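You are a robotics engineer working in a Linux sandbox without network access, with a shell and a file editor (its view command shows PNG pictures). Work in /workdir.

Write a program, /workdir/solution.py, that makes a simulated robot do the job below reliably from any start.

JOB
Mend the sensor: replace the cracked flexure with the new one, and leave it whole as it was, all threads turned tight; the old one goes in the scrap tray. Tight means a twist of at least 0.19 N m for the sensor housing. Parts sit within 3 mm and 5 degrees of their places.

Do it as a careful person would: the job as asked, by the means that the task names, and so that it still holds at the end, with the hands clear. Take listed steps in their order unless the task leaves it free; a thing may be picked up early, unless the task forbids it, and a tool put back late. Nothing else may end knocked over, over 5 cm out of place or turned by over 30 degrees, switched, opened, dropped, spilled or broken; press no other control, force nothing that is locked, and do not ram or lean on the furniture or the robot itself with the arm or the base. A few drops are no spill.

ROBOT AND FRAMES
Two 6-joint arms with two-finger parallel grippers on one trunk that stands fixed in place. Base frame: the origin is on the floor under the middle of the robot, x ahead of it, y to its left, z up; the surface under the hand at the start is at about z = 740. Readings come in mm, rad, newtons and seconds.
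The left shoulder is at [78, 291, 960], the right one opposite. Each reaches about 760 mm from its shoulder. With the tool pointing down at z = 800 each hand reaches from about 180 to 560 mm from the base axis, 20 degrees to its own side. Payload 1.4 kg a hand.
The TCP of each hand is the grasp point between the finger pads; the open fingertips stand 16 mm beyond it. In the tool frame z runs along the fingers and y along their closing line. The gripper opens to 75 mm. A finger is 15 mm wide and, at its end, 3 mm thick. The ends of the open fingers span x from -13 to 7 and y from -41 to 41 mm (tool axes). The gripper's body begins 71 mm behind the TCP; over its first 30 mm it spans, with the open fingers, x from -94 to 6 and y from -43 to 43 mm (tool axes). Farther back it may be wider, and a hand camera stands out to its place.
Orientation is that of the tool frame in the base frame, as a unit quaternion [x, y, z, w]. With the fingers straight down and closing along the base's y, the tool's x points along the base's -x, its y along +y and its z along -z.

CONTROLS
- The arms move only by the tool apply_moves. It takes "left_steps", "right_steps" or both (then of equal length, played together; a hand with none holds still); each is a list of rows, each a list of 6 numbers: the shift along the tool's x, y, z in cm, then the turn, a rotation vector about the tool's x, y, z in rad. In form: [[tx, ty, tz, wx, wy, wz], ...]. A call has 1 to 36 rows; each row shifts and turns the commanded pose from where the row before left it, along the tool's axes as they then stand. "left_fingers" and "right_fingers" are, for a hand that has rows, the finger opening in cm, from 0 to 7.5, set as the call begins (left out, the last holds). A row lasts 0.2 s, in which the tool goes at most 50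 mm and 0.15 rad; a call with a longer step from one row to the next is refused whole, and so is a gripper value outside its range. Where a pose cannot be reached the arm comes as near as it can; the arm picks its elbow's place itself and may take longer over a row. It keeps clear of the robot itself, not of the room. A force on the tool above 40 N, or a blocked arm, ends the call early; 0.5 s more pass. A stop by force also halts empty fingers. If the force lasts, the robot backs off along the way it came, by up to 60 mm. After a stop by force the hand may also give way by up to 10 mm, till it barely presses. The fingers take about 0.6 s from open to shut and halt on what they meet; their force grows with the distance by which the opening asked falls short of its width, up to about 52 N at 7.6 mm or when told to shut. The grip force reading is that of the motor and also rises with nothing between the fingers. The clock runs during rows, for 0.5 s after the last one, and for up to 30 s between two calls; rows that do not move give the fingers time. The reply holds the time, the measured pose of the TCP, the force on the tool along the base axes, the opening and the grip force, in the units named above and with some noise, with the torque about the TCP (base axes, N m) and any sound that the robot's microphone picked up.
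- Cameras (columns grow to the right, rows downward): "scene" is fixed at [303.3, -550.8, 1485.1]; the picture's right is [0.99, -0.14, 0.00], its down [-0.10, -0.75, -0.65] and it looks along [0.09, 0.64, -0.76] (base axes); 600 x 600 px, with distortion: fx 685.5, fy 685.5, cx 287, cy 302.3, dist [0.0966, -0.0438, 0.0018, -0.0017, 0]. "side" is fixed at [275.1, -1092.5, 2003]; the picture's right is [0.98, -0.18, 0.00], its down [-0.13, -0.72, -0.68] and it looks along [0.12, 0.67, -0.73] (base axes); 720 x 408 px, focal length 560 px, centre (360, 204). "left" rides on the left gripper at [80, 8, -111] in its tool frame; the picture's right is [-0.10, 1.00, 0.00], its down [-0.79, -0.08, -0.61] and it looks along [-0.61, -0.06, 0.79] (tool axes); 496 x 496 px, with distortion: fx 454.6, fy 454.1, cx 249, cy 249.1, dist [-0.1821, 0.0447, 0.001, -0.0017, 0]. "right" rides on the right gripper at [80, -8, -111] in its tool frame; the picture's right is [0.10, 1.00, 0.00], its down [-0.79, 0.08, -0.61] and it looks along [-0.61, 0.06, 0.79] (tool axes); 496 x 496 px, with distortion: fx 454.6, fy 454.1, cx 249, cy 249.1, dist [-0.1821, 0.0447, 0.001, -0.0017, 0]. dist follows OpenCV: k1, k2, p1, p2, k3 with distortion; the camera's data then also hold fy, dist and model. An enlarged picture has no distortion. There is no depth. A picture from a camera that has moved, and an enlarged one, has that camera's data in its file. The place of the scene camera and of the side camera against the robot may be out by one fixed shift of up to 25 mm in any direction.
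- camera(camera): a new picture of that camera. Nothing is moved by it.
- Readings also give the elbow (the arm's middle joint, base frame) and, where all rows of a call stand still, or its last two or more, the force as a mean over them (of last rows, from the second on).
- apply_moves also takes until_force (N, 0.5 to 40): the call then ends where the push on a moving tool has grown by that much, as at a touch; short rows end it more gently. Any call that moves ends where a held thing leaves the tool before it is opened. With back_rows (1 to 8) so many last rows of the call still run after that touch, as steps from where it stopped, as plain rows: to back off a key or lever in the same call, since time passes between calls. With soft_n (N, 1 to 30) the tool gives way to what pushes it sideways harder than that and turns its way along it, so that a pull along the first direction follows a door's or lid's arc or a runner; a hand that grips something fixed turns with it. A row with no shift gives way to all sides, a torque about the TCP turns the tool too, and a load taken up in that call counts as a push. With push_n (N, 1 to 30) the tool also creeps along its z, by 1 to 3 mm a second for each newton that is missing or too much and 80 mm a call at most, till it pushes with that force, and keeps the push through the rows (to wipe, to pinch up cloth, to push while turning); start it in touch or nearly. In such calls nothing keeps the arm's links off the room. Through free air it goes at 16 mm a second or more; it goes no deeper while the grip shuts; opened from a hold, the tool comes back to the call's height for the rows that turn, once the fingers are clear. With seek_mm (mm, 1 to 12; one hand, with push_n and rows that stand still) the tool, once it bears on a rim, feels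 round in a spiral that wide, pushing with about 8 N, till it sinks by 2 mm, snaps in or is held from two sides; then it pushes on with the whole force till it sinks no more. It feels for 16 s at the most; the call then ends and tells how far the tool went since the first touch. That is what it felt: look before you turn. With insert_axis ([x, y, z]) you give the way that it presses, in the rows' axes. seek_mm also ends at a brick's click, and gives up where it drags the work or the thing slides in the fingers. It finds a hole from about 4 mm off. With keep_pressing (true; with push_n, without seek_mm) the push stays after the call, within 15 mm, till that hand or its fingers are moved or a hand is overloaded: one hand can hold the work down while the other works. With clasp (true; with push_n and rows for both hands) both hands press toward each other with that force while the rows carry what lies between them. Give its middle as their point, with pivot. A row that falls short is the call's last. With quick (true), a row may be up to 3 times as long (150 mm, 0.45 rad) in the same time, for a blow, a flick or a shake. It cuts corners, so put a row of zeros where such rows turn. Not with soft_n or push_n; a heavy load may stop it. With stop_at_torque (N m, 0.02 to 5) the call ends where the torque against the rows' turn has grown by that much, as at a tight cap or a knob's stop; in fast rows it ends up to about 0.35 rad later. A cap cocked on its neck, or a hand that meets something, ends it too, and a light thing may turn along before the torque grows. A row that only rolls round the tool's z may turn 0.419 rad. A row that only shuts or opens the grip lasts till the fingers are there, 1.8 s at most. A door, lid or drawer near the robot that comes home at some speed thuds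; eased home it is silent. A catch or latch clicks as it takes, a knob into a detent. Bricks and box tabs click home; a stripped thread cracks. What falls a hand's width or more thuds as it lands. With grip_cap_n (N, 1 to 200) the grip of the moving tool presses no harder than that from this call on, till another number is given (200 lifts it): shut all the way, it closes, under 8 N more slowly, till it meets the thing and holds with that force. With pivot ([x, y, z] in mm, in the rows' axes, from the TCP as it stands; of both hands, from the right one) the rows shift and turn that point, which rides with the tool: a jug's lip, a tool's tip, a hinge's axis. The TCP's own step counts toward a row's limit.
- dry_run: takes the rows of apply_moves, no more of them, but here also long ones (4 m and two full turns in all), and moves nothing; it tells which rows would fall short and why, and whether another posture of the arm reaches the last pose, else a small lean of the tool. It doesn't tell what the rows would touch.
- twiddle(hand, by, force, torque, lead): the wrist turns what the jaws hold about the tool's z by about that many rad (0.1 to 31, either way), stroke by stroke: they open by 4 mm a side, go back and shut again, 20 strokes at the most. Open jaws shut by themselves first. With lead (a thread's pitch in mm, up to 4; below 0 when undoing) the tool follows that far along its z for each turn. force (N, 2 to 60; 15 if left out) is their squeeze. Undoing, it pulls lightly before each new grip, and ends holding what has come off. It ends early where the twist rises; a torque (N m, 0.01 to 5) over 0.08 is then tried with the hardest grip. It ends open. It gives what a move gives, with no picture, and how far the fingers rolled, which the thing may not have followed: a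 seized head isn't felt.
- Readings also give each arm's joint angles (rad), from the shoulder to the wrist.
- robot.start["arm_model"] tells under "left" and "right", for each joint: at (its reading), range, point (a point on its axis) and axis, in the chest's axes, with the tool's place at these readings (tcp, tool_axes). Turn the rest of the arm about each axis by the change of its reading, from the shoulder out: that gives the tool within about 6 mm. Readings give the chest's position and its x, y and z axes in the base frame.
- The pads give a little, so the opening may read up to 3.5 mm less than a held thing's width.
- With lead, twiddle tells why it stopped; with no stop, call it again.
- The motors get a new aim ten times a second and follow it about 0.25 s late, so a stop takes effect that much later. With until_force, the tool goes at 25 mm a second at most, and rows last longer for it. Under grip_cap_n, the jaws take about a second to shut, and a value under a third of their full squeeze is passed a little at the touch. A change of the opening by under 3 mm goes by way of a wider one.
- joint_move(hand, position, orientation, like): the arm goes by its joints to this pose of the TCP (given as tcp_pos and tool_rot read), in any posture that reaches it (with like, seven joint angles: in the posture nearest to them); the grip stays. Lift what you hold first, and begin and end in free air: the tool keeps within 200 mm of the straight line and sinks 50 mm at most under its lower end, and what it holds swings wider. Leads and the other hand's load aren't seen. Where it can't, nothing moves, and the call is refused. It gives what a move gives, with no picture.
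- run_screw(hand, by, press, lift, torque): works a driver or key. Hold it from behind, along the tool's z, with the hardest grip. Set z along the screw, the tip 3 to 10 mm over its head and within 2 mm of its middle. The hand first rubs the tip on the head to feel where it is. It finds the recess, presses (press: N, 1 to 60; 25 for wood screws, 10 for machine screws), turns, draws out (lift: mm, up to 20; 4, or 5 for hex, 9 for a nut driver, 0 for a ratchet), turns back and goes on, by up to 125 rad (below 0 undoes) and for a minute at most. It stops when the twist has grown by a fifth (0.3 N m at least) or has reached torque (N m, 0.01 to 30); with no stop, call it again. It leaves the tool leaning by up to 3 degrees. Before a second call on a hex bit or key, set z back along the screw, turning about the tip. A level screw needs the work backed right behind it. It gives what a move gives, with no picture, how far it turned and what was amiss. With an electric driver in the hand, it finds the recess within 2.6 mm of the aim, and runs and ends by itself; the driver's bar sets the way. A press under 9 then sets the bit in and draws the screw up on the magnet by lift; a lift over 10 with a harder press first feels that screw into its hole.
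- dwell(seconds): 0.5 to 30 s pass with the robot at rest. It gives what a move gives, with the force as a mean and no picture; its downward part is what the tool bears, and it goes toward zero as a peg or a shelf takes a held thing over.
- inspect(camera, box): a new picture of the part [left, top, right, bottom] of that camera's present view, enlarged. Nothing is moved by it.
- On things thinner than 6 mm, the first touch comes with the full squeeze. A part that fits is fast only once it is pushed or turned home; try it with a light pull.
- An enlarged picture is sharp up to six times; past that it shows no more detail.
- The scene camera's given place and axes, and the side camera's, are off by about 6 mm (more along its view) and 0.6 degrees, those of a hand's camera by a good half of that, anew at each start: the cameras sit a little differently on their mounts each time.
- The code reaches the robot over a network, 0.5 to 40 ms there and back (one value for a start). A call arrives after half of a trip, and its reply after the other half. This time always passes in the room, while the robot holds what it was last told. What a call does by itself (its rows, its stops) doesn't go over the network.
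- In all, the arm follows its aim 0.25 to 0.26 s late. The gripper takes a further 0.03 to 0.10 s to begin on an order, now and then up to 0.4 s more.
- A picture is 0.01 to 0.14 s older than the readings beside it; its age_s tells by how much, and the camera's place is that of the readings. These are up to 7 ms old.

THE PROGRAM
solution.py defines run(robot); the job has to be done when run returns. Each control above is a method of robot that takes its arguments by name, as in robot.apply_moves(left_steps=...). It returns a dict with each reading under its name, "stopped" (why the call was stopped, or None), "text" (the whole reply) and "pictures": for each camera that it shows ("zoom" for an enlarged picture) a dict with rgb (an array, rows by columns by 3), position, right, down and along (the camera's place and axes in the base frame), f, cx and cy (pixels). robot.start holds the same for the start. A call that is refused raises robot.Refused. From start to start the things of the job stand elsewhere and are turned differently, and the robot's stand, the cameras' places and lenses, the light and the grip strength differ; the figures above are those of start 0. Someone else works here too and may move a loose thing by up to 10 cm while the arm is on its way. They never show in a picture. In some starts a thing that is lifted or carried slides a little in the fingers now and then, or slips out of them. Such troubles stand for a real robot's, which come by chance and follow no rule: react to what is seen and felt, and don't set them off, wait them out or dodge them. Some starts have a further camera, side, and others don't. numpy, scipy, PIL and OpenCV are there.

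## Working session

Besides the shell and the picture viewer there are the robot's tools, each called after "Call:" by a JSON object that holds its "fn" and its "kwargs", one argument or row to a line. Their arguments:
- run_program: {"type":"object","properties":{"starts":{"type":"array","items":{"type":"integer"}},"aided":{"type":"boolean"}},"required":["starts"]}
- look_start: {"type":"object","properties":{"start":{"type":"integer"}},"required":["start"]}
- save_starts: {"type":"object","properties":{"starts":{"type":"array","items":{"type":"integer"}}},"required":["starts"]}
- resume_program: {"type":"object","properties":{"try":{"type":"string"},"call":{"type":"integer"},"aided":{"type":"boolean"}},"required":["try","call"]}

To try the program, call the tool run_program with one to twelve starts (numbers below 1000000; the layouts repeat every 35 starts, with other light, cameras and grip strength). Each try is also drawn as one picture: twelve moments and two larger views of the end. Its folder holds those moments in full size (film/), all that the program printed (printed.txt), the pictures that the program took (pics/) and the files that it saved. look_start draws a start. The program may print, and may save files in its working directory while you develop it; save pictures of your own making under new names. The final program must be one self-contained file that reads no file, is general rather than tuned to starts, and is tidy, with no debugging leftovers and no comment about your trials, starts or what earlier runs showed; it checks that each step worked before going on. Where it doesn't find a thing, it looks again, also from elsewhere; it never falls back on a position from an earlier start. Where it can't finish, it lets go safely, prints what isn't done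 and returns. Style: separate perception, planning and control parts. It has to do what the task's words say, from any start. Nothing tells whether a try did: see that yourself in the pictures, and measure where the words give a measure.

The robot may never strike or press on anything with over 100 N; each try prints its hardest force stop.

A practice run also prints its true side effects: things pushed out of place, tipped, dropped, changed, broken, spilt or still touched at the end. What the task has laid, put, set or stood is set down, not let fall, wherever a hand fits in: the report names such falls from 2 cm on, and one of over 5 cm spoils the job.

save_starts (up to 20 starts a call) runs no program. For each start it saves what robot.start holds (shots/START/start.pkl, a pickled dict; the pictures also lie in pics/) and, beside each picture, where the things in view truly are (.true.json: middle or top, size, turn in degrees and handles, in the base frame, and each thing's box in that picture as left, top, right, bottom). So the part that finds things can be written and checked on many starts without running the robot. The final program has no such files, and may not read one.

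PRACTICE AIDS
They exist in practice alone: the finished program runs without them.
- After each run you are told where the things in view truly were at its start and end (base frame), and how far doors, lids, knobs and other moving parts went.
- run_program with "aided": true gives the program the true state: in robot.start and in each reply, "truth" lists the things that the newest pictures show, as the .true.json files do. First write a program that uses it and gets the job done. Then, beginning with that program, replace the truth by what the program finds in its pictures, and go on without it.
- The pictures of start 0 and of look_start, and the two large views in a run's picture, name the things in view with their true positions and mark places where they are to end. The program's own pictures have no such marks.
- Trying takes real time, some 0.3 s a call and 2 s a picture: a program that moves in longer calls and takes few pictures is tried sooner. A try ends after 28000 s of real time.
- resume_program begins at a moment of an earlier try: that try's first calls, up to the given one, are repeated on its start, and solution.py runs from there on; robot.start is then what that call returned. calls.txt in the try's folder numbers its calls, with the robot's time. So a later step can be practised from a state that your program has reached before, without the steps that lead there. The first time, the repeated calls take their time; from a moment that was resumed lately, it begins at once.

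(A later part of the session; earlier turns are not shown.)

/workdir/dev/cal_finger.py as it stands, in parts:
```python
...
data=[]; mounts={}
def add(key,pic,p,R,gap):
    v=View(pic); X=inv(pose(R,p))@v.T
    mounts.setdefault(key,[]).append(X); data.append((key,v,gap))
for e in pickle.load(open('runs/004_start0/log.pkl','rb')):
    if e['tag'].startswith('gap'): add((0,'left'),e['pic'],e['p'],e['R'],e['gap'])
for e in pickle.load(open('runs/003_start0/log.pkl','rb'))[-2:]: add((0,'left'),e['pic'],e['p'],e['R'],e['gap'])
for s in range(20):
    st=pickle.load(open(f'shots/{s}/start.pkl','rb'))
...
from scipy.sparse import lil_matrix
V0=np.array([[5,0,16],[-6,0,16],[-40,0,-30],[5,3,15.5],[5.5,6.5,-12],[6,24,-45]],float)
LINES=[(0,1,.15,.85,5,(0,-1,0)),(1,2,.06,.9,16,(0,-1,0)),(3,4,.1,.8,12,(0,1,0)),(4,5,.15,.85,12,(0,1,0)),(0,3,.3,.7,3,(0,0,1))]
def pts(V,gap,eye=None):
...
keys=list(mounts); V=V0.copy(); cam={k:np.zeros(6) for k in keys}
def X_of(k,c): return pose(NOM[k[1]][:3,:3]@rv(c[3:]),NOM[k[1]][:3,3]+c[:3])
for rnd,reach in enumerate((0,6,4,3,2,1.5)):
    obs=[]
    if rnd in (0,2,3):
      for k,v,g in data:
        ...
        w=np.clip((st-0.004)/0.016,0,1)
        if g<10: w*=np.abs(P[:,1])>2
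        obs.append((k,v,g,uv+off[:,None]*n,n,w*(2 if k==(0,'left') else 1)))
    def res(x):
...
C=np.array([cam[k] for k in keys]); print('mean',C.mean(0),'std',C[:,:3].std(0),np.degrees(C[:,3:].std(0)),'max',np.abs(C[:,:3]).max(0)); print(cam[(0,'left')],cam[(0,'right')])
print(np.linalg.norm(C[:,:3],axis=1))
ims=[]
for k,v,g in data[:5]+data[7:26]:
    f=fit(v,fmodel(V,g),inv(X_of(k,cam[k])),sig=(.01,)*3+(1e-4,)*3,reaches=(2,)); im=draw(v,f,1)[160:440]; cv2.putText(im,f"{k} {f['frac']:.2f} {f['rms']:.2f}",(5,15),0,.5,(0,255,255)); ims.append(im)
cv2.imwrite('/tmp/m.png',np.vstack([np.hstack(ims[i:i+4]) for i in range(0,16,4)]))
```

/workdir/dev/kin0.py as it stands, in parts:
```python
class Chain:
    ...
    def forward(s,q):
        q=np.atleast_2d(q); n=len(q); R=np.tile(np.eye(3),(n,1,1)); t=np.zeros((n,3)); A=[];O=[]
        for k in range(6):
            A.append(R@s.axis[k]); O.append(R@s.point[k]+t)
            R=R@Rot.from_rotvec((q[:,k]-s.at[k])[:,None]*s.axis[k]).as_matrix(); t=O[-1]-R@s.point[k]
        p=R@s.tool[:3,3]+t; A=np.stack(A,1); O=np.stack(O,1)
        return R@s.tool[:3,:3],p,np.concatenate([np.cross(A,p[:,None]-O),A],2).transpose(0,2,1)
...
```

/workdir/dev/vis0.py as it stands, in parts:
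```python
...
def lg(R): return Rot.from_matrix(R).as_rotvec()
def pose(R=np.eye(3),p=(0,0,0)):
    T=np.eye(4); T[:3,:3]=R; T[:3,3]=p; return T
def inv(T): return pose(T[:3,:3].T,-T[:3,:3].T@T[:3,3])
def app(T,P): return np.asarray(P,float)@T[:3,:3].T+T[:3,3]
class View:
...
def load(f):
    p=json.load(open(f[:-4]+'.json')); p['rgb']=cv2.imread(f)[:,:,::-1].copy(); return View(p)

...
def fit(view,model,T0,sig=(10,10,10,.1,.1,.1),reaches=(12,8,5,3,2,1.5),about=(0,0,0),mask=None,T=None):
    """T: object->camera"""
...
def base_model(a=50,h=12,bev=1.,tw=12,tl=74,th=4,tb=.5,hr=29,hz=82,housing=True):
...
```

Call:
{"fn": "run_program", "kwargs": {
  "starts": [0,1,2,14],
  "aided": true
}}

```text
start 0: the program ran to its end; ended at 75 s after 62 calls; force stops 0; side effects: none; picture: runs/005_start0/film.png
truly, at the start (base frame, mm): new flexure middle [312.0, -195.0, 746.0], turned 34.0 degrees; stylus middle [375.0, 40.0, 821.0], turned -90.0 degrees; sensor housing middle [375.0, 40.0, 793.0], turned -90.0 degrees; scrap tray top [381.0, 227.0, 744.0], turned -113.0 degrees; green spares board middle [335.0, -125.0, 758.0], turned -90.0 degrees; scrap tray middle [381.0, 227.0, 752.0], turned -113.0 degrees; pattern projector middle [210.0, -275.0, 771.0], turned -90.0 degrees; diffuser ring middle [292.0, -282.0, 751.0], turned -90.0 degrees; ring light middle [380.0, -282.0, 752.0], turned -90.0 degrees; marker ball middle [200.0, -340.0, 761.0], turned -90.0 degrees; grey projector board middle [340.0, -320.0, 748.0], turned -90.0 degrees; knurled nut middle [255.0, -365.0, 754.0], turned -90.0 degrees; spacer middle [310.0, -365.0, 761.0], turned -90.0 degrees; camera middle [465.0, -282.0, 766.0], turned -90.0 degrees; lens cap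 middle [385.0, -362.0, 752.0], turned -90.0 degrees; long lens middle [465.0, -360.0, 774.0], turned -90.0 degrees
truly, at the end (base frame, mm): new flexure middle [312.0, -195.0, 746.0], turned 34.0 degrees; stylus middle [375.0, 40.0, 821.0], turned -90.0 degrees; sensor housing middle [375.0, 40.0, 793.0], turned -90.0 degrees; scrap tray top [381.0, 227.0, 744.0], turned -113.0 degrees; pattern projector middle [210.0, -275.0, 771.0], turned -90.0 degrees; diffuser ring middle [292.0, -282.0, 751.0], turned -90.0 degrees; marker ball middle [200.0, -340.0, 761.0], turned -90.0 degrees; spacer middle [310.0, -365.0, 761.0], turned -90.0 degrees; knurled nut middle [255.0, -365.0, 754.0], turned -90.0 degrees; grey projector board middle [340.0, -320.0, 748.0], turned -90.0 degrees; ring light middle [380.0, -282.0, 752.0], turned -90.0 degrees; lens cap middle [385.0, -362.0, 752.0], turned -90.0 degrees; scrap tray middle [381.0, 227.0, 752.0], turned -113.0 degrees; long lens middle [465.0, -360.0, 774.0], turned -90.0 degrees; camera middle [465.0, -282.0, 766.0], turned -90.0 degrees; green spares board middle [335.0, -125.0, 758.0], turned -90.0 degrees

start 1: the program ran to its end; ended at 77 s after 62 calls; force stops 0; side effects: none; picture: runs/005_start1/film.png
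truly, at the start (base frame, mm): new flexure middle [222.0, -186.0, 752.0], turned -80.0 degrees; stylus middle [375.0, -10.0, 821.0], turned -90.0 degrees; sensor housing middle [375.0, -10.0, 793.0], turned -90.0 degrees; scrap tray top [429.0, 149.0, 744.0], turned -119.0 degrees; green spares board middle [289.0, -198.0, 758.0], turned -89.0 degrees; pattern projector middle [210.0, -325.0, 771.0], turned -90.0 degrees; diffuser ring middle [292.0, -332.0, 751.0], turned -90.0 degrees; ring light middle [380.0, -332.0, 752.0], turned -90.0 degrees; scrap tray middle [429.0, 149.0, 752.0], turned -119.0 degrees; grey projector board middle [340.0, -370.0, 748.0], turned -90.0 degrees; camera middle [465.0, -332.0, 766.0], turned -90.0 degrees; lens cap middle [385.0, -412.0, 752.0], turned -90.0 degrees; long lens middle [465.0, -410.0, 774.0], turned -90.0 degrees
truly, at the end (base frame, mm): new flexure middle [222.0, -186.0, 752.0], turned -80.0 degrees; stylus middle [375.0, -10.0, 821.0], turned -90.0 degrees; sensor housing middle [375.0, -10.0, 793.0], turned -90.0 degrees; scrap tray top [429.0, 149.0, 744.0], turned -119.0 degrees; pattern projector middle [210.0, -325.0, 771.0], turned -90.0 degrees; diffuser ring middle [292.0, -332.0, 751.0], turned -90.0 degrees; green spares board middle [289.0, -198.0, 758.0], turned -89.0 degrees; spacer middle [310.0, -415.0, 761.0], turned -90.0 degrees; ring light middle [380.0, -332.0, 752.0], turned -90.0 degrees; knurled nut middle [255.0, -415.0, 754.0], turned -90.0 degrees; grey projector board middle [340.0, -370.0, 748.0], turned -90.0 degrees; lens cap middle [385.0, -412.0, 752.0], turned -90.0 degrees; camera middle [465.0, -332.0, 766.0], turned -90.0 degrees; long lens middle [465.0, -410.0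, 774.0], turned -90.0 degrees; scrap tray middle [429.0, 149.0, 752.0], turned -119.0 degrees; camera head base middle [325.0, -620.0, 772.0], turned -90.0 degrees

start 2: the program ran to its end; ended at 72 s after 62 calls; force stops 0; side effects: none; picture: runs/005_start2/film.png
truly, at the start (base frame, mm): new flexure middle [340.0, -44.0, 746.0], turned -123.0 degrees; stylus middle [475.0, -10.0, 821.0], turned -90.0 degrees; sensor housing middle [475.0, -10.0, 793.0], turned -90.0 degrees; scrap tray top [538.0, 127.0, 744.0], turned -119.0 degrees; green spares board middle [435.0, -175.0, 758.0], turned -90.0 degrees; pattern projector middle [310.0, -325.0, 771.0], turned -90.0 degrees; scrap tray middle [538.0, 127.0, 752.0], turned -119.0 degrees; diffuser ring middle [392.0, -332.0, 751.0], turned -90.0 degrees; marker ball middle [300.0, -390.0, 761.0], turned -90.0 degrees; ring light middle [480.0, -332.0, 752.0], turned -90.0 degrees; knurled nut middle [355.0, -415.0, 754.0], turned -90.0 degrees; grey projector board middle [440.0, -370.0, 748.0], turned -90.0 degrees
truly, at the end (base frame, mm): new flexure middle [340.0, -44.0, 746.0], turned -123.0 degrees; stylus middle [475.0, -10.0, 821.0], turned -90.0 degrees; sensor housing middle [475.0, -10.0, 793.0], turned -90.0 degrees; scrap tray top [538.0, 127.0, 744.0], turned -119.0 degrees; pattern projector middle [310.0, -325.0, 771.0], turned -90.0 degrees; marker ball middle [300.0, -390.0, 761.0], turned -90.0 degrees; diffuser ring middle [392.0, -332.0, 751.0], turned -90.0 degrees; knurled nut middle [355.0, -415.0, 754.0], turned -90.0 degrees; spacer middle [410.0, -415.0, 761.0], turned -90.0 degrees; grey projector board middle [440.0, -370.0, 748.0],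 turned -90.0 degrees; green spares board middle [435.0, -175.0, 758.0], turned -90.0 degrees; ring light middle [480.0, -332.0, 752.0], turned -90.0 degrees; lens cap middle [485.0, -412.0, 752.0], turned -90.0 degrees; camera middle [565.0, -332.0, 766.0], turned -90.0 degrees; long lens middle [565.0, -410.0, 774.0], turned -90.0 degrees; scrap tray middle [538.0, 127.0, 752.0], turned -119.0 degrees

start 14: the program ran to its end; ended at 69 s after 62 calls; force stops 0; side effects: none; picture: runs/005_start14/film.png
truly, at the start (base frame, mm): new flexure middle [309.0, 96.0, 746.0], turned 116.0 degrees; stylus middle [425.0, 90.0, 821.0], turned -90.0 degrees; sensor housing middle [425.0, 90.0, 793.0], turned -90.0 degrees; scrap tray top [436.0, 244.0, 744.0], turned -101.0 degrees; green spares board middle [385.0, -75.0, 758.0], turned -90.0 degrees; pattern projector middle [260.0, -225.0, 771.0], turned -90.0 degrees; scrap tray middle [436.0, 244.0, 752.0], turned -101.0 degrees; diffuser ring middle [342.0, -232.0, 751.0], turned -90.0 degrees; marker ball middle [250.0, -290.0, 761.0], turned -90.0 degrees; ring light middle [430.0, -232.0, 752.0], turned -90.0 degrees; grey projector board middle [390.0, -270.0, 748.0], turned -90.0 degrees; knurled nut middle [305.0, -315.0, 754.0], turned -90.0 degrees; spacer middle [360.0, -315.0, 761.0], turned -90.0 degrees; camera middle [515.0, -232.0, 766.0], turned -90.0 degrees; lens cap middle [435.0, -312.0, 752.0], turned -90.0 degrees; long lens middle [515.0, -310.0, 774.0], turned -90.0 degrees
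truly, at the end (base frame, mm): new flexure middle [309.0, 96.0, 746.0], turned 116.0 degrees; stylus middle [425.0, 90.0, 821.0], turned -90.0 degrees; sensor housing middle [425.0, 90.0, 793.0], turned -90.0 degrees; scrap tray top [436.0, 244.0, 744.0], turned -101.0 degrees; marker ball middle [250.0, -290.0, 761.0], turned -90.0 degrees; pattern projector middle [260.0, -225.0, 771.0], turned -90.0 degrees; knurled nut middle [305.0, -315.0, 754.0], turned -90.0 degrees; spacer middle [360.0, -315.0, 761.0], turned -90.0 degrees; diffuser ring middle [342.0, -232.0, 751.0], turned -90.0 degrees; grey projector board middle [390.0, -270.0, 748.0], turned -90.0 degrees; lens cap middle [435.0, -312.0, 752.0], turned -90.0 degrees; ring light middle [430.0, -232.0, 752.0], turned -90.0 degrees; scrap tray middle [436.0, 244.0, 752.0], turned -101.0 degrees; long lens middle [515.0, -310.0, 774.0], turned -90.0 degrees; camera middle [515.0, -232.0, 766.0], turned -90.0 degrees; green spares board middle [385.0, -75.0, 758.0], turned -90.0 degrees
```

```bash
cd /workdir; ls runs dev; ls runs/005_start0
```

```text
dev:
base.py
cal_finger.py
e1.py
e2.py
e3.py
kin0.py
vis0.py

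runs:
002_start0
003_start0
004_start0
005_start0
005_start1
005_start14
005_start2
calls.txt
film
film.png
log.pkl
pics
printed.txt
solution.py
```

```bash
cd /workdir; python3 - <<'EOF'
s=open('dev/cal_finger.py').read()
a=s.index("for e in pickle.load(open('runs/004"); b=s.index("for s in range(20)")
s=s[:a]+'''for s in (0,1,2,14):
    for e in pickle.load(open(f'runs/005_start{s}/log.pkl','rb'))['log']:
        if e['tag']=='gap': add((s,e['side']),e['pic'],e['p'],e['R'],e['gap'])
'''+s[b:]
s=s.replace("V0=np.array([[5,0,16],[-6,0,16],[-40,0,-30],[5,3,15.5],[5.5,6.5,-12],[6,24,-45]],float)","V0=np.array([[5.3,0,16],[-5.9,0,16],[-28.5,0,-13.2],[7.2,1.9,14.2],[8.1,6.1,-13.9],[8,12,-28]],float)")
s=s.replace("(4,5,.15,.85,12,(0,1,0)),","").replace("(2 if k==(0,'left') else 1)","(1.5 if k[0] in (0,1,2,14) else 0.7)").replace("if g<10: w*=np.abs(P[:,1])>2","if g<20: w*=np.abs(np.abs(P[:,1])-g/2)>0.5")
s=s.replace("enumerate((0,6,4,3,2,1.5))","enumerate((0,4,3,2,1.5,1.5))").replace("if rnd in (0,2,3)","if rnd in (0,2)")
s=s.replace("print(np.linalg.norm(C[:,:3],axis=1))","pickle.dump({k:X_of(k,cam[k]) for k in keys},open('dev/mounts.pkl','wb')); print([(k,cam[k][:3].round(1).tolist(),np.degrees(cam[k][3:]).round(2).tolist()) for k in keys[:8]])")
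s=s.replace("data[:5]+data[7:26]","data[:16]").replace("[160:440]","[160:340]")
open('dev/cal_finger.py','w').write(s)
EOF
time python3 dev/cal_finger.py
```

```text
left [  80.3     7.99 -110.49] [-0.4969, -0.5479, 1.601]
right [  80.4    -8.05 -111.21] [-0.5339, -0.4841, 1.4153]
1 3744.9855959392194 [[5.46, 0.05, 16.04], [-5.89, 0.0, 15.93], [-27.08, 0.27, -10.59], [6.04, 2.61, 16.59], [6.94, 10.27, -30.43], [8.0, 12.0, -28.0]]
2 4216.252853662898 [[5.51, 0.03, 16.04], [-5.71, -0.01, 15.93], [-22.04, 0.2, -3.89], [5.88, 2.58, 16.85], [6.5, 11.79, -34.5], [8.0, 12.0, -28.0]]
3 2125.643724917097 [[5.47, 0.02, 16.0], [-5.21, 0.02, 15.97], [-20.63, 0.05, -2.06], [5.96, 2.57, 16.64], [5.96, 10.23, -24.75], [8.0, 12.0, -28.0]]
4 1653.9811071939773 [[5.46, 0.03, 15.98], [-4.98, 0.03, 15.99], [-22.42, 0.05, -4.09], [5.98, 2.59, 16.59], [5.99, 9.36, -20.33], [8.0, 12.0, -28.0]]
5 1579.3810543475336 [[5.47, 0.03, 15.98], [-5.11, 0.02, 16.0], [-22.63, 0.06, -4.52], [5.97, 2.6, 16.61], [5.98, 9.32, -20.24], [8.0, 12.0, -28.0]]
mean [-0.02  0.23  1.74  0.    0.    0.  ] std [3.04 1.98 3.4 ] [0.16 0.16 0.17] max [6.97 5.96 8.81]
[0.42 1.41 0.65 0.01 0.   0.  ] [-3.18  1.31  4.54 -0.   -0.    0.  ]
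[((0, 'left'), [0.4, 1.4, 0.7], [0.41, 0.13, 0.2]), ((0, 'right'), [-3.2, 1.3, 4.5], [-0.12, -0.03, 0.04]), ((1, 'left'), [-6.1, -0.5, 6.8], [0.12, -0.02, -0.19]), ((1, 'right'), [2.3, -0.8, 1.6], [0.06, 0.05, -0.05]), ((2, 'left'), [1.4, 1.0, 1.1], [0.2, -0.07, -0.1]), ((2, 'right'), [1.0, -1.0, 1.2], [-0.14, -0.03, 0.24]), ((14, 'left'), [2.1, -2.4, -0.3], [-0.13, -0.05, 0.14]), ((14, 'right'), [3.7, 2.3, 2.2], [-0.44, 0.1, -0.18])]
real	0m39.301s
user	0m50.823s
sys	0m0.747s
```

View /tmp/m.png

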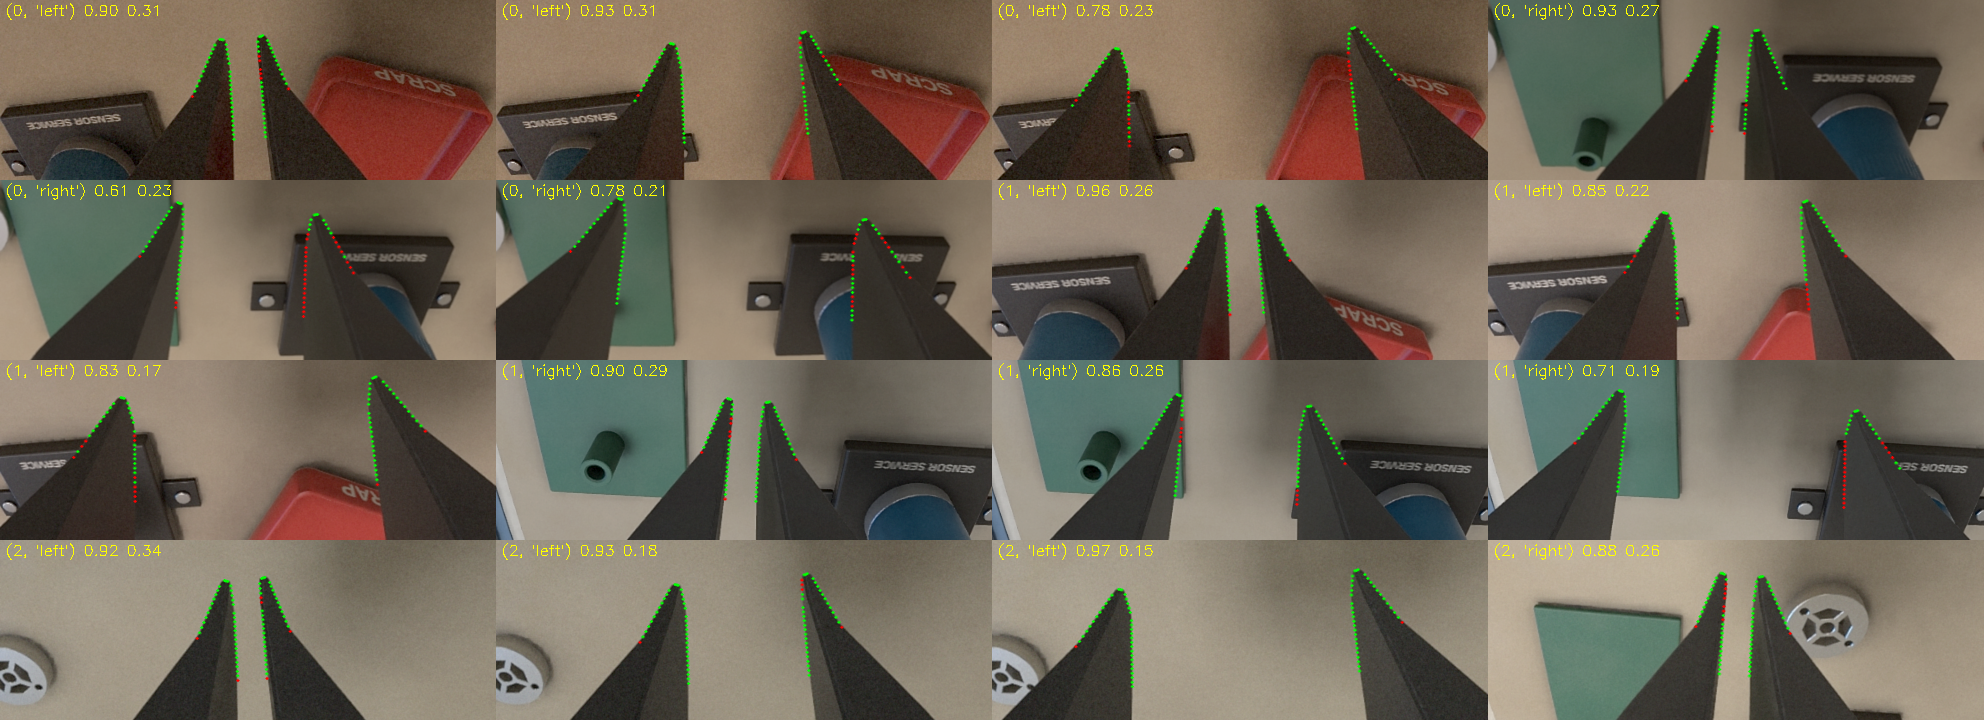

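```bash
cd /workdir; cat >> dev/vis0.py <<'EOF'
def finger_solids_mask(X,gap):
    """X camera in tool frame; returns fn(Q camera pts)->visible"""
    F=np.array([[6.5,-.5,17.5],[-6,-.5,17],[-66,-.5,-60],[6.5,-.5,-60],[6.5,3.5,17.5],[6.5,28,-60],[-66,28,-60]])
    hulls=[]
    for sg in(-1,1):
        Q=app(inv(X),(F+[0,gap/2,0])*[1,sg,1]); hulls.append(cv2.convexHull((Q[:,:2]/Q[:,2:]).astype(np.float32)*1000))
    def m(Q):
        u=Q[:,:2]/Q[:,2:]*1000
        return np.array([all(cv2.pointPolygonTest(h,(float(a),float(b)),True)<-6 for h in hulls) and b<330 for a,b in u],bool)
    return m
EOF
cat > dev/cal_plate.py <<'EOF'
import sys,pickle; sys.path.insert(0,'dev')
from vis0 import *
exec(open('dev/kin0.py').read())
np.set_printoptions(precision=2,suppress=True,linewidth=150)
M=pickle.load(open('dev/mounts.pkl','rb'))
D=[]
for s in (0,1,2,14):
    L=pickle.load(open(f'runs/005_start{s}/log.pkl','rb')); B=pose(p=L['S'])
    for e in L['log']:
        if e['tag']!='plate': continue
        v=View(e['pic']); X=M[(s,e['side'])]; Tt=pose(e['R'],e['p']); T0=inv(Tt@X)@B; mk=finger_solids_mask(X,e['gap'])
        f=max((fit(v,base_model(tl=73),T0,reaches=(25,15,8,5,3,2,1.5),about=(0,0,40),mask=mk,T=T0@pose(p=d)) for d in [(0,0,0),(10,0,0),(-10,0,0),(0,10,0),(0,-10,0)]),key=lambda f:f['n'])
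        D.append(dict(s=s,e=e,v=v,X=X,Tt=Tt,B=B,f=f,mk=mk,start=L['start']))
print([round(d['f']['frac'],2) for d in D])
par=dict(a=50,h=12,bev=1.,tw=12,tl=73,th=4,tb=.5,hr=29,hz=82)
def cost(par):
    c=0
    for d in D[::2]:
        f=fit(d['v'],base_model(**par),d['f']['T'],reaches=(2,1.5),about=(0,0,40),mask=d['mk']); c+=np.minimum(f['res']**2,.8).mean()
    return c/len(D[::2])
for it in range(3):
  for k,st in dict(tl=.3,h=.6,bev=.5,tw=.15,th=.6,tb=.4,hr=.12,hz=.5).items():
    c=[cost({**par,k:par[k]+x*st}) for x in(-1,0,1)]; den=c[0]-2*c[1]+c[2]
    par[k]+=st*(np.clip(.5*(c[0]-c[2])/den,-1.5,1.5) if den>0 else np.sign(c[0]-c[2]))
  print({k:round(float(v),2) for k,v in par.items()},cost(par))
out=[]
for d in D:
    f=fit(d['v'],base_model(**par),d['f']['T'],reaches=(2,1.5,1.5),about=(0,0,40),mask=d['mk'])
    out.append(dict(s=d['s'],side=d['e']['side'],q=d['e']['q'],Tt=d['Tt'],Tr=d['B']@inv(f['T'])@inv(d['X']),frac=f['frac'],rms=f['rms'],start=d['start']))
pickle.dump(out,open('dev/armobs.pkl','wb'))
for o in out[:27]: print(o['s'],o['side'][0],f"{o['frac']:.2f} {o['rms']:.2f}",o['Tr'][:3,3]-o['Tt'][:3,3],np.degrees(lg(o['Tr'][:3,:3]@o['Tt'][:3,:3].T)),o['q'][[0,1,3,4,5,6]])
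EOF
time python3 dev/cal_plate.py
```

```text
[np.float64(1.0), np.float64(0.92), np.float64(0.88), np.float64(0.9), np.float64(0.98), np.float64(0.87), np.float64(0.93), np.float64(0.87), np.float64(0.83), np.float64(0.93), np.float64(0.95), np.float64(0.93), np.float64(0.95), np.float64(0.9), np.float64(1.0), np.float64(0.8), np.float64(0.88), np.float64(0.82), np.float64(0.99), np.float64(0.89), np.float64(0.85), np.float64(0.98), np.float64(0.88), np.float64(0.9), np.float64(0.88), np.float64(0.89), np.float64(0.96), np.float64(0.94), np.float64(0.83), np.float64(0.78), np.float64(0.43), np.float64(0.32), np.float64(0.51), np.float64(0.36), np.float64(0.95), np.float64(0.23), np.float64(0.97), np.float64(0.96), np.float64(0.91), np.float64(0.82), np.float64(0.94), np.float64(0.93), np.float64(0.83), np.float64(0.9), np.float64(0.91), np.float64(0.66), np.float64(0.7), np.float64(0.84), np.float64(0.99), np.float64(0.97), np.float64(0.99), np.float64(0.95), np.float64(0.91), np.float64(0.96), np.float64(0.95), np.float64(0.89), np.float64(0.88), np.float64(0.87), np.float64(0.95), np.float64(0.86), np.float64(0.9), np.float64(0.87), np.float64(0.79), np.float64(0.88), np.float64(0.98), np.float64(0.88), np.float64(0.91), np.float64(0.71), np.float64(0.65), np.float64(0.83), np.float64(0.87), np.float64(0.87)]
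{'a': 50.0, 'h': 12.0, 'bev': 0.79, 'tw': 11.8, 'tl': 72.7, 'th': 3.89, 'tb': 0.56, 'hr': 28.97, 'hz': 82.37} 0.12808076732133464
{'a': 50.0, 'h': 11.75, 'bev': 0.8, 'tw': 11.84, 'tl': 72.67, 'th': 3.76, 'tb': 0.59, 'hr': 28.85, 'hz': 82.47} 0.12313211441565186
{'a': 50.0, 'h': 11.48, 'bev': 0.92, 'tw': 11.86, 'tl': 72.61, 'th': 3.51, 'tb': 0.59, 'hr': 28.81, 'hz': 82.31} 0.11888621710346094
0 l 0.99 0.17 [-2.15  5.11  0.41] [ 0.78  1.16 -2.47] [0.87 0.23 1.85 0.75 1.72 0.46]
0 l 0.93 0.23 [0.59 3.94 1.51] [ 0.05  1.21 -1.94] [0.89 0.72 0.97 1.45 1.58 0.95]
0 l 0.93 0.29 [0.42 0.61 0.33] [ 0.36  1.36 -1.69] [ 0.82  0.56  1.27  1.31  1.57 -0.58]
0 l 0.95 0.24 [-1.86  3.86 -0.55] [ 0.72  1.93 -1.83] [0.9  0.58 1.37 1.16 1.91 1.47]
0 l 1.00 0.25 [-0.07  2.26  1.38] [ 0.01  0.52 -2.27] [ 0.47  0.23  1.83  0.8   1.36 -0.63]
0 l 0.87 0.21 [1.15 3.49 2.31] [-0.62  1.12 -1.73] [0.56 0.63 1.29 1.22 1.56 0.06]
0 l 0.98 0.24 [-0.95  3.23  2.41] [-0.53  1.23 -1.86] [0.58 0.38 1.61 1.16 1.56 0.93]
0 l 0.88 0.17 [1.22 3.47 2.03] [-0.29  1.4  -1.75] [ 0.63  0.54  1.35  1.25  1.57 -0.13]
0 l 0.88 0.18 [-1.57  5.05  0.55] [ 0.59  1.15 -2.38] [0.74 0.12 1.95 0.75 1.65 0.24]
0 r 1.00 0.27 [-13.23  13.49   7.37] [ 4.86  0.02 -2.02] [1.08 0.35 1.63 1.01 1.89 1.15]
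0 r 0.91 0.16 [-6.82 10.07  6.36] [ 4.71 -0.96 -2.11] [0.89 0.89 0.83 1.42 1.57 1.34]
0 r 0.97 0.26 [-7.01 10.49  6.08] [ 4.16 -1.34 -2.16] [0.82 0.94 0.72 1.48 1.57 1.23]
0 r 0.99 0.18 [-10.95  10.71   3.17] [ 3.79 -0.81 -2.63] [ 0.98  0.46  1.46  1.23  1.57 -0.23]
0 r 0.97 0.27 [-11.26   9.9    9.19] [ 3.86 -0.76 -1.61] [ 0.88  0.22  1.73  0.85  1.54 -0.1 ]
0 r 1.00 0.22 [-9.49  9.21  2.19] [ 3.81 -1.12 -2.5 ] [ 0.93  0.75  1.08  1.31  1.57 -0.93]
0 r 0.80 0.21 [-13.44  14.87   6.86] [ 4.95  0.08 -2.36] [1.14 0.63 1.2  1.27 1.92 1.47]
0 r 0.91 0.23 [-14.28  12.05   8.98] [ 4.65 -0.6  -1.83] [0.97 0.09 1.97 0.84 1.84 0.82]
0 r 0.94 0.30 [-8.55  7.23  9.83] [ 3.65 -1.56 -1.87] [ 0.68  0.15  1.95  0.71  1.47 -0.29]
1 l 1.00 0.18 [-4.43 -3.06  2.55] [-0.64 -1.24 -0.08] [0.95 0.38 1.65 0.81 1.75 0.54]
1 l 0.99 0.28 [-3.16 -5.54  0.57] [-0.36 -1.8  -0.07] [ 0.89  0.74  0.98  1.42  1.57 -0.51]
1 l 0.96 0.27 [-3.21 -5.49  0.44] [-0.64 -1.39  0.02] [0.97 0.77 1.06 1.31 1.92 1.55]
1 l 0.99 0.26 [-1.54 -1.61  3.37] [ 0.18 -1.68  0.23] [ 0.6   0.32  1.71  0.8   1.4  -0.51]
1 l 0.89 0.18 [-0.42 -2.67  1.33] [-0.16 -1.57  0.13] [0.66 0.76 1.06 1.31 1.56 0.16]
1 l 0.98 0.25 [-0.72 -2.38  0.84] [-0.21 -1.71  0.07] [0.69 0.49 1.45 1.21 1.57 1.03]
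1 l 0.87 0.23 [-0.96 -3.82  3.03] [ 0.64 -1.45  0.22] [ 0.72  0.67  1.14  1.32  1.57 -0.04]
1 l 0.91 0.16 [-4.49 -3.14  3.12] [-0.35 -1.27 -0.11] [0.84 0.25 1.79 0.78 1.68 0.34]
1 l 1.00 0.23 [-4.69 -4.05  2.4 ] [-0.75 -0.92 -0.25] [1.08 0.32 1.69 0.93 1.86 0.95]
real	0m36.101s
user	0m35.944s
sys	0m0.344s
```

```bash
cd /workdir; cat > /tmp/a.py <<'EOF'
import sys,pickle; sys.path.insert(0,'dev')
from vis0 import *
exec(open('dev/kin0.py').read())
np.set_printoptions(precision=2,suppress=True,linewidth=150)
O=pickle.load(open('dev/armobs.pkl','rb'))
def skew(v): return np.array([[0,-v[2],v[1]],[v[2],0,-v[0]],[-v[1],v[0],0]])
for s in(0,1,2,14):
  for h in('left','right'):
    o=[x for x in O if x['s']==s and x['side']==h and x['frac']>.75]
    if len(o)<5: continue
    ch=Chain(o[0]['start'],h); Y=[];Js=[]; fk=[]
    for x in o:
        q=x['q'][ch.keep]; R,p,J=ch.forward(q); fk.append(np.linalg.norm(p[0]-x['Tt'][:3,3]))
        Y.append(np.r_[x['Tr'][:3,3]-x['Tt'][:3,3],lg(x['Tr'][:3,:3]@x['Tt'][:3,:3].T)]); Rt=x['Tt'][:3,:3]
        tool=np.block([[Rt,np.zeros((3,3))],[np.zeros((3,3)),Rt]]); base=np.block([[np.eye(3),-skew(p[0]-[375,0,800])],[np.zeros((3,3)),np.eye(3)]])
        Js.append(np.c_[J[0],tool,base])
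    W=np.tile([1/.6]*3+[1/.004]*3,len(o)); A=np.vstack(Js)*W[:,None]; y=np.concatenate(Y)*W
    for name,sig in (('q',[.04]*6+[.7]*3+[.004]*3+[1e-3]*3+[1e-6]*3),('q+b',[.04]*6+[.7]*3+[.004]*3+[8]*3+[1e-6]*3),('q+bR',[.04]*6+[.7]*3+[.004]*3+[8]*3+[.03]*3),('all',[.04]*6+[5]*3+[.03]*3+[8]*3+[.03]*3)):
        x=np.linalg.solve(A.T@A+np.diag(1/np.array(sig)**2),A.T@y); r=((y-A@x)/W).reshape(-1,6)
        print(s,h,name,'res mm',np.sqrt((r[:,:3]**2).mean(0)),'deg',np.degrees(np.sqrt((r[:,3:]**2).mean(0))),'dq',np.degrees(x[:6]).round(1),'t',x[6:9].round(1),'b',x[12:15].round(1) )
    print('   fk',np.max(fk),'mean err',np.mean(Y,0)[:3],np.degrees(np.mean(Y,0)[3:]))
EOF
python3 /tmp/a.py
```

```text
0 left q res mm [0.86 0.78 0.62] deg [0.15 0.13 0.2 ] dq [-0.5  0.3 -0.1  0.6 -1.  -2.5] t [-0.6  0.2 -2.2] b [ 0. -0.  0.]
0 left q+b res mm [0.69 0.71 0.61] deg [0.17 0.14 0.19] dq [-0.1  0.4  1.4 -0.9 -1.  -2. ] t [-0.3  0.2 -1.1] b [3.  2.1 8.2]
0 left q+bR res mm [0.62 0.76 0.35] deg [0.14 0.12 0.12] dq [-0.6 -0.1  1.5 -0.9 -1.5 -2. ] t [-0.3  0.2 -1.1] b [1.7 1.5 5.2]
0 left all res mm [0.46 0.65 0.33] deg [0.1  0.13 0.12] dq [-0.7  0.2  0.7 -0.  -1.5 -1.5] t [-0.9  0.8 -5.3] b [ 2.2  0.6 -0.1]
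   fk 0.9061226357699812 mean err [-0.36  3.45  1.15] [ 0.12  1.23 -1.99]
0 right q res mm [1.82 3.12 3.56] deg [0.65 0.62 0.19] dq [ 1.2 -2.   2.2 -3.2 -1.6  3.4] t [ 1.2 -1.  -3.8] b [-0. -0. -0.]
0 right q+b res mm [0.75 0.48 0.53] deg [0.14 0.08 0.17] dq [-1.2  0.4  0.6 -5.1 -1.7  1.1] t [ 0.8 -0.5 -0.9] b [-23.7  -1.6  11.2]
0 right q+bR res mm [0.75 0.48 0.47] deg [0.14 0.08 0.17] dq [ 0.2 -0.   0.7 -5.1 -1.5  1. ] t [ 0.8 -0.5 -0.8] b [-17.3 -10.1   8. ]
0 right all res mm [0.61 0.55 0.52] deg [0.13 0.08 0.17] dq [ 0.2  0.2  0.3 -4.8 -1.5  0.7] t [ 0.6 -0.1 -3.4] b [-16.4  -9.6   5.9]
   fk 0.7321859116655017 mean err [-10.56  10.89   6.67] [ 4.27 -0.78 -2.12]
1 left q res mm [1.   1.01 1.3 ] deg [0.25 0.22 0.22] dq [ 0.9 -0.8  1.2 -1.6  0.9  0.8] t [ 0.5  0.3 -2.1] b [-0.  0.  0.]
1 left q+b res mm [0.73 0.48 1.  ] deg [0.24 0.18 0.23] dq [ 0.8  0.4  1.3 -3.   0.9  0.7] t [ 0.1 -0.1 -1.1] b [-4.6  3.3  9.3]
1 left q+bR res mm [0.6  0.45 0.74] deg [0.24 0.14 0.16] dq [ 0.4 -0.5  1.4 -3.2  0.3  0.6] t [ 0.1 -0.2 -0.9] b [-5.9  5.6  4.1]
1 left all res mm [0.45 0.38 0.71] deg [0.24 0.12 0.16] dq [ 0.3 -0.2  0.7 -2.3  0.3  0.3] t [-0.7 -0.3 -5. ] b [-5.3  4.5 -1.7]
   fk 0.7834037940962675 mean err [-2.62 -3.53  1.96] [-0.25 -1.45  0.02]
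2 left q res mm [1.39 1.68 1.2 ] deg [0.46 0.39 0.26] dq [-0.5  1.2 -1.3  1.9  0.2 -2.2] t [ 0.8 -0.1 -2.6] b [ 0. -0.  0.]
2 left q+b res mm [0.78 0.73 1.18] deg [0.44 0.25 0.26] dq [ 0.6  1.   1.1  0.1  0.3 -1.1] t [ 1.1  0.1 -0.7] b [ 7.9  5.2 11.6]
2 left q+bR res mm [0.65 0.78 0.81] deg [0.43 0.25 0.23] dq [-0.5  0.2  1.2 -0.  -0.3 -1.1] t [ 1.1  0.2 -0.4] b [1.9 3.4 5.8]
2 left all res mm [0.62 0.78 0.8 ] deg [0.42 0.28 0.23] dq [-0.5  0.2  0.9  0.3 -0.3 -0.7] t [ 1.1  0.6 -1.8] b [2.4 3.  3.4]
   fk 0.6887654365315591 mean err [ 0.12  7.32 -1.12] [ 2.33  1.25 -1.48]
2 right q res mm [0.62 1.89 1.23] deg [0.21 0.29 0.23] dq [ 0.9 -1.5  1.7 -1.7  0.4 -1.3] t [ 0.8 -0.2 -0.9] b [-0. -0. -0.]
2 right q+b res mm [0.68 0.98 0.79] deg [0.1  0.16 0.23] dq [-0.6 -0.5  0.4 -1.8  0.5 -2.8] t [ 0.2 -0.7 -0.2] b [-12.2   6.8   1.6]
2 right q+bR res mm [0.65 0.97 0.76] deg [0.09 0.16 0.24] dq [ 0.5 -0.9  0.5 -1.8  0.3 -2.7] t [ 0.3 -0.6 -0.2] b [-6.5 -0.7 -0.8]
2 right all res mm [0.69 0.92 0.76] deg [0.1  0.15 0.24] dq [ 0.5 -0.7  0.2 -1.5  0.2 -1.9] t [ 0.3 -1.7 -0.7] b [-6.  -0.2 -1.6]
   fk 0.9881429807071663 mean err [-2.18  3.57  3.96] [ 0.11 -2.05  1.91]
14 left q res mm [1.78 1.84 1.82] deg [0.32 0.23 0.2 ] dq [-1.3  2.  -2.1  3.6 -0.9 -1.2] t [-2.3  0.8 -3. ] b [ 0. -0.  0.]
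14 left q+b res mm [0.79 1.05 0.77] deg [0.29 0.14 0.2 ] dq [ 0.1  0.4  1.9  1.5 -0.9  0.2] t [-0.4  0.7 -1.1] b [14.6  3.2  9.7]
14 left q+bR res mm [0.7  1.08 0.67] deg [0.28 0.14 0.16] dq [-1.2 -0.1  2.1  1.4 -1.3  0.2] t [-0.4  0.6 -1. ] b [ 8.7 -1.   5.7]
14 left all res mm [0.6  0.96 0.7 ] deg [0.24 0.15 0.16] dq [-1.2  0.3  1.2  2.4 -1.3 -0. ] t [-1.2  0.8 -5.5] b [ 9.6 -2.3  0.3]
   fk 0.6219358834102123 mean err [0.2  8.95 0.27] [1.3  3.94 0.07]
14 right q res mm [0.81 1.35 1.09] deg [0.15 0.07 0.16] dq [ 0.1 -0.4  0.6 -0.   0.1 -0.9] t [ 1.3 -0.6 -2.3] b [-0. -0.  0.]
14 right q+b res mm [0.85 0.52 0.88] deg [0.15 0.06 0.15] dq [-0.5  1.2  1.  -2.   0.1 -1.5] t [ 0.8 -0.7 -0.7] b [-8.3 -0.6 13.4]
14 right q+bR res mm [0.67 0.52 0.43] deg [0.14 0.12 0.11] dq [-0.4  0.   1.5 -2.2 -0.7 -1.3] t [ 1.1 -0.6 -0.8] b [-5.2 -5.2  8.2]
14 right all res mm [0.58 0.49 0.42] deg [0.12 0.07 0.11] dq [-0.4  0.4  1.2 -1.8 -0.7 -0.7] t [ 0.6 -0.8 -5.1] b [-3.1 -4.1  5.3]
   fk 0.711649968871868 mean err [-2.84 -3.2   1.54] [-0.91 -0.03  0.8 ]
```

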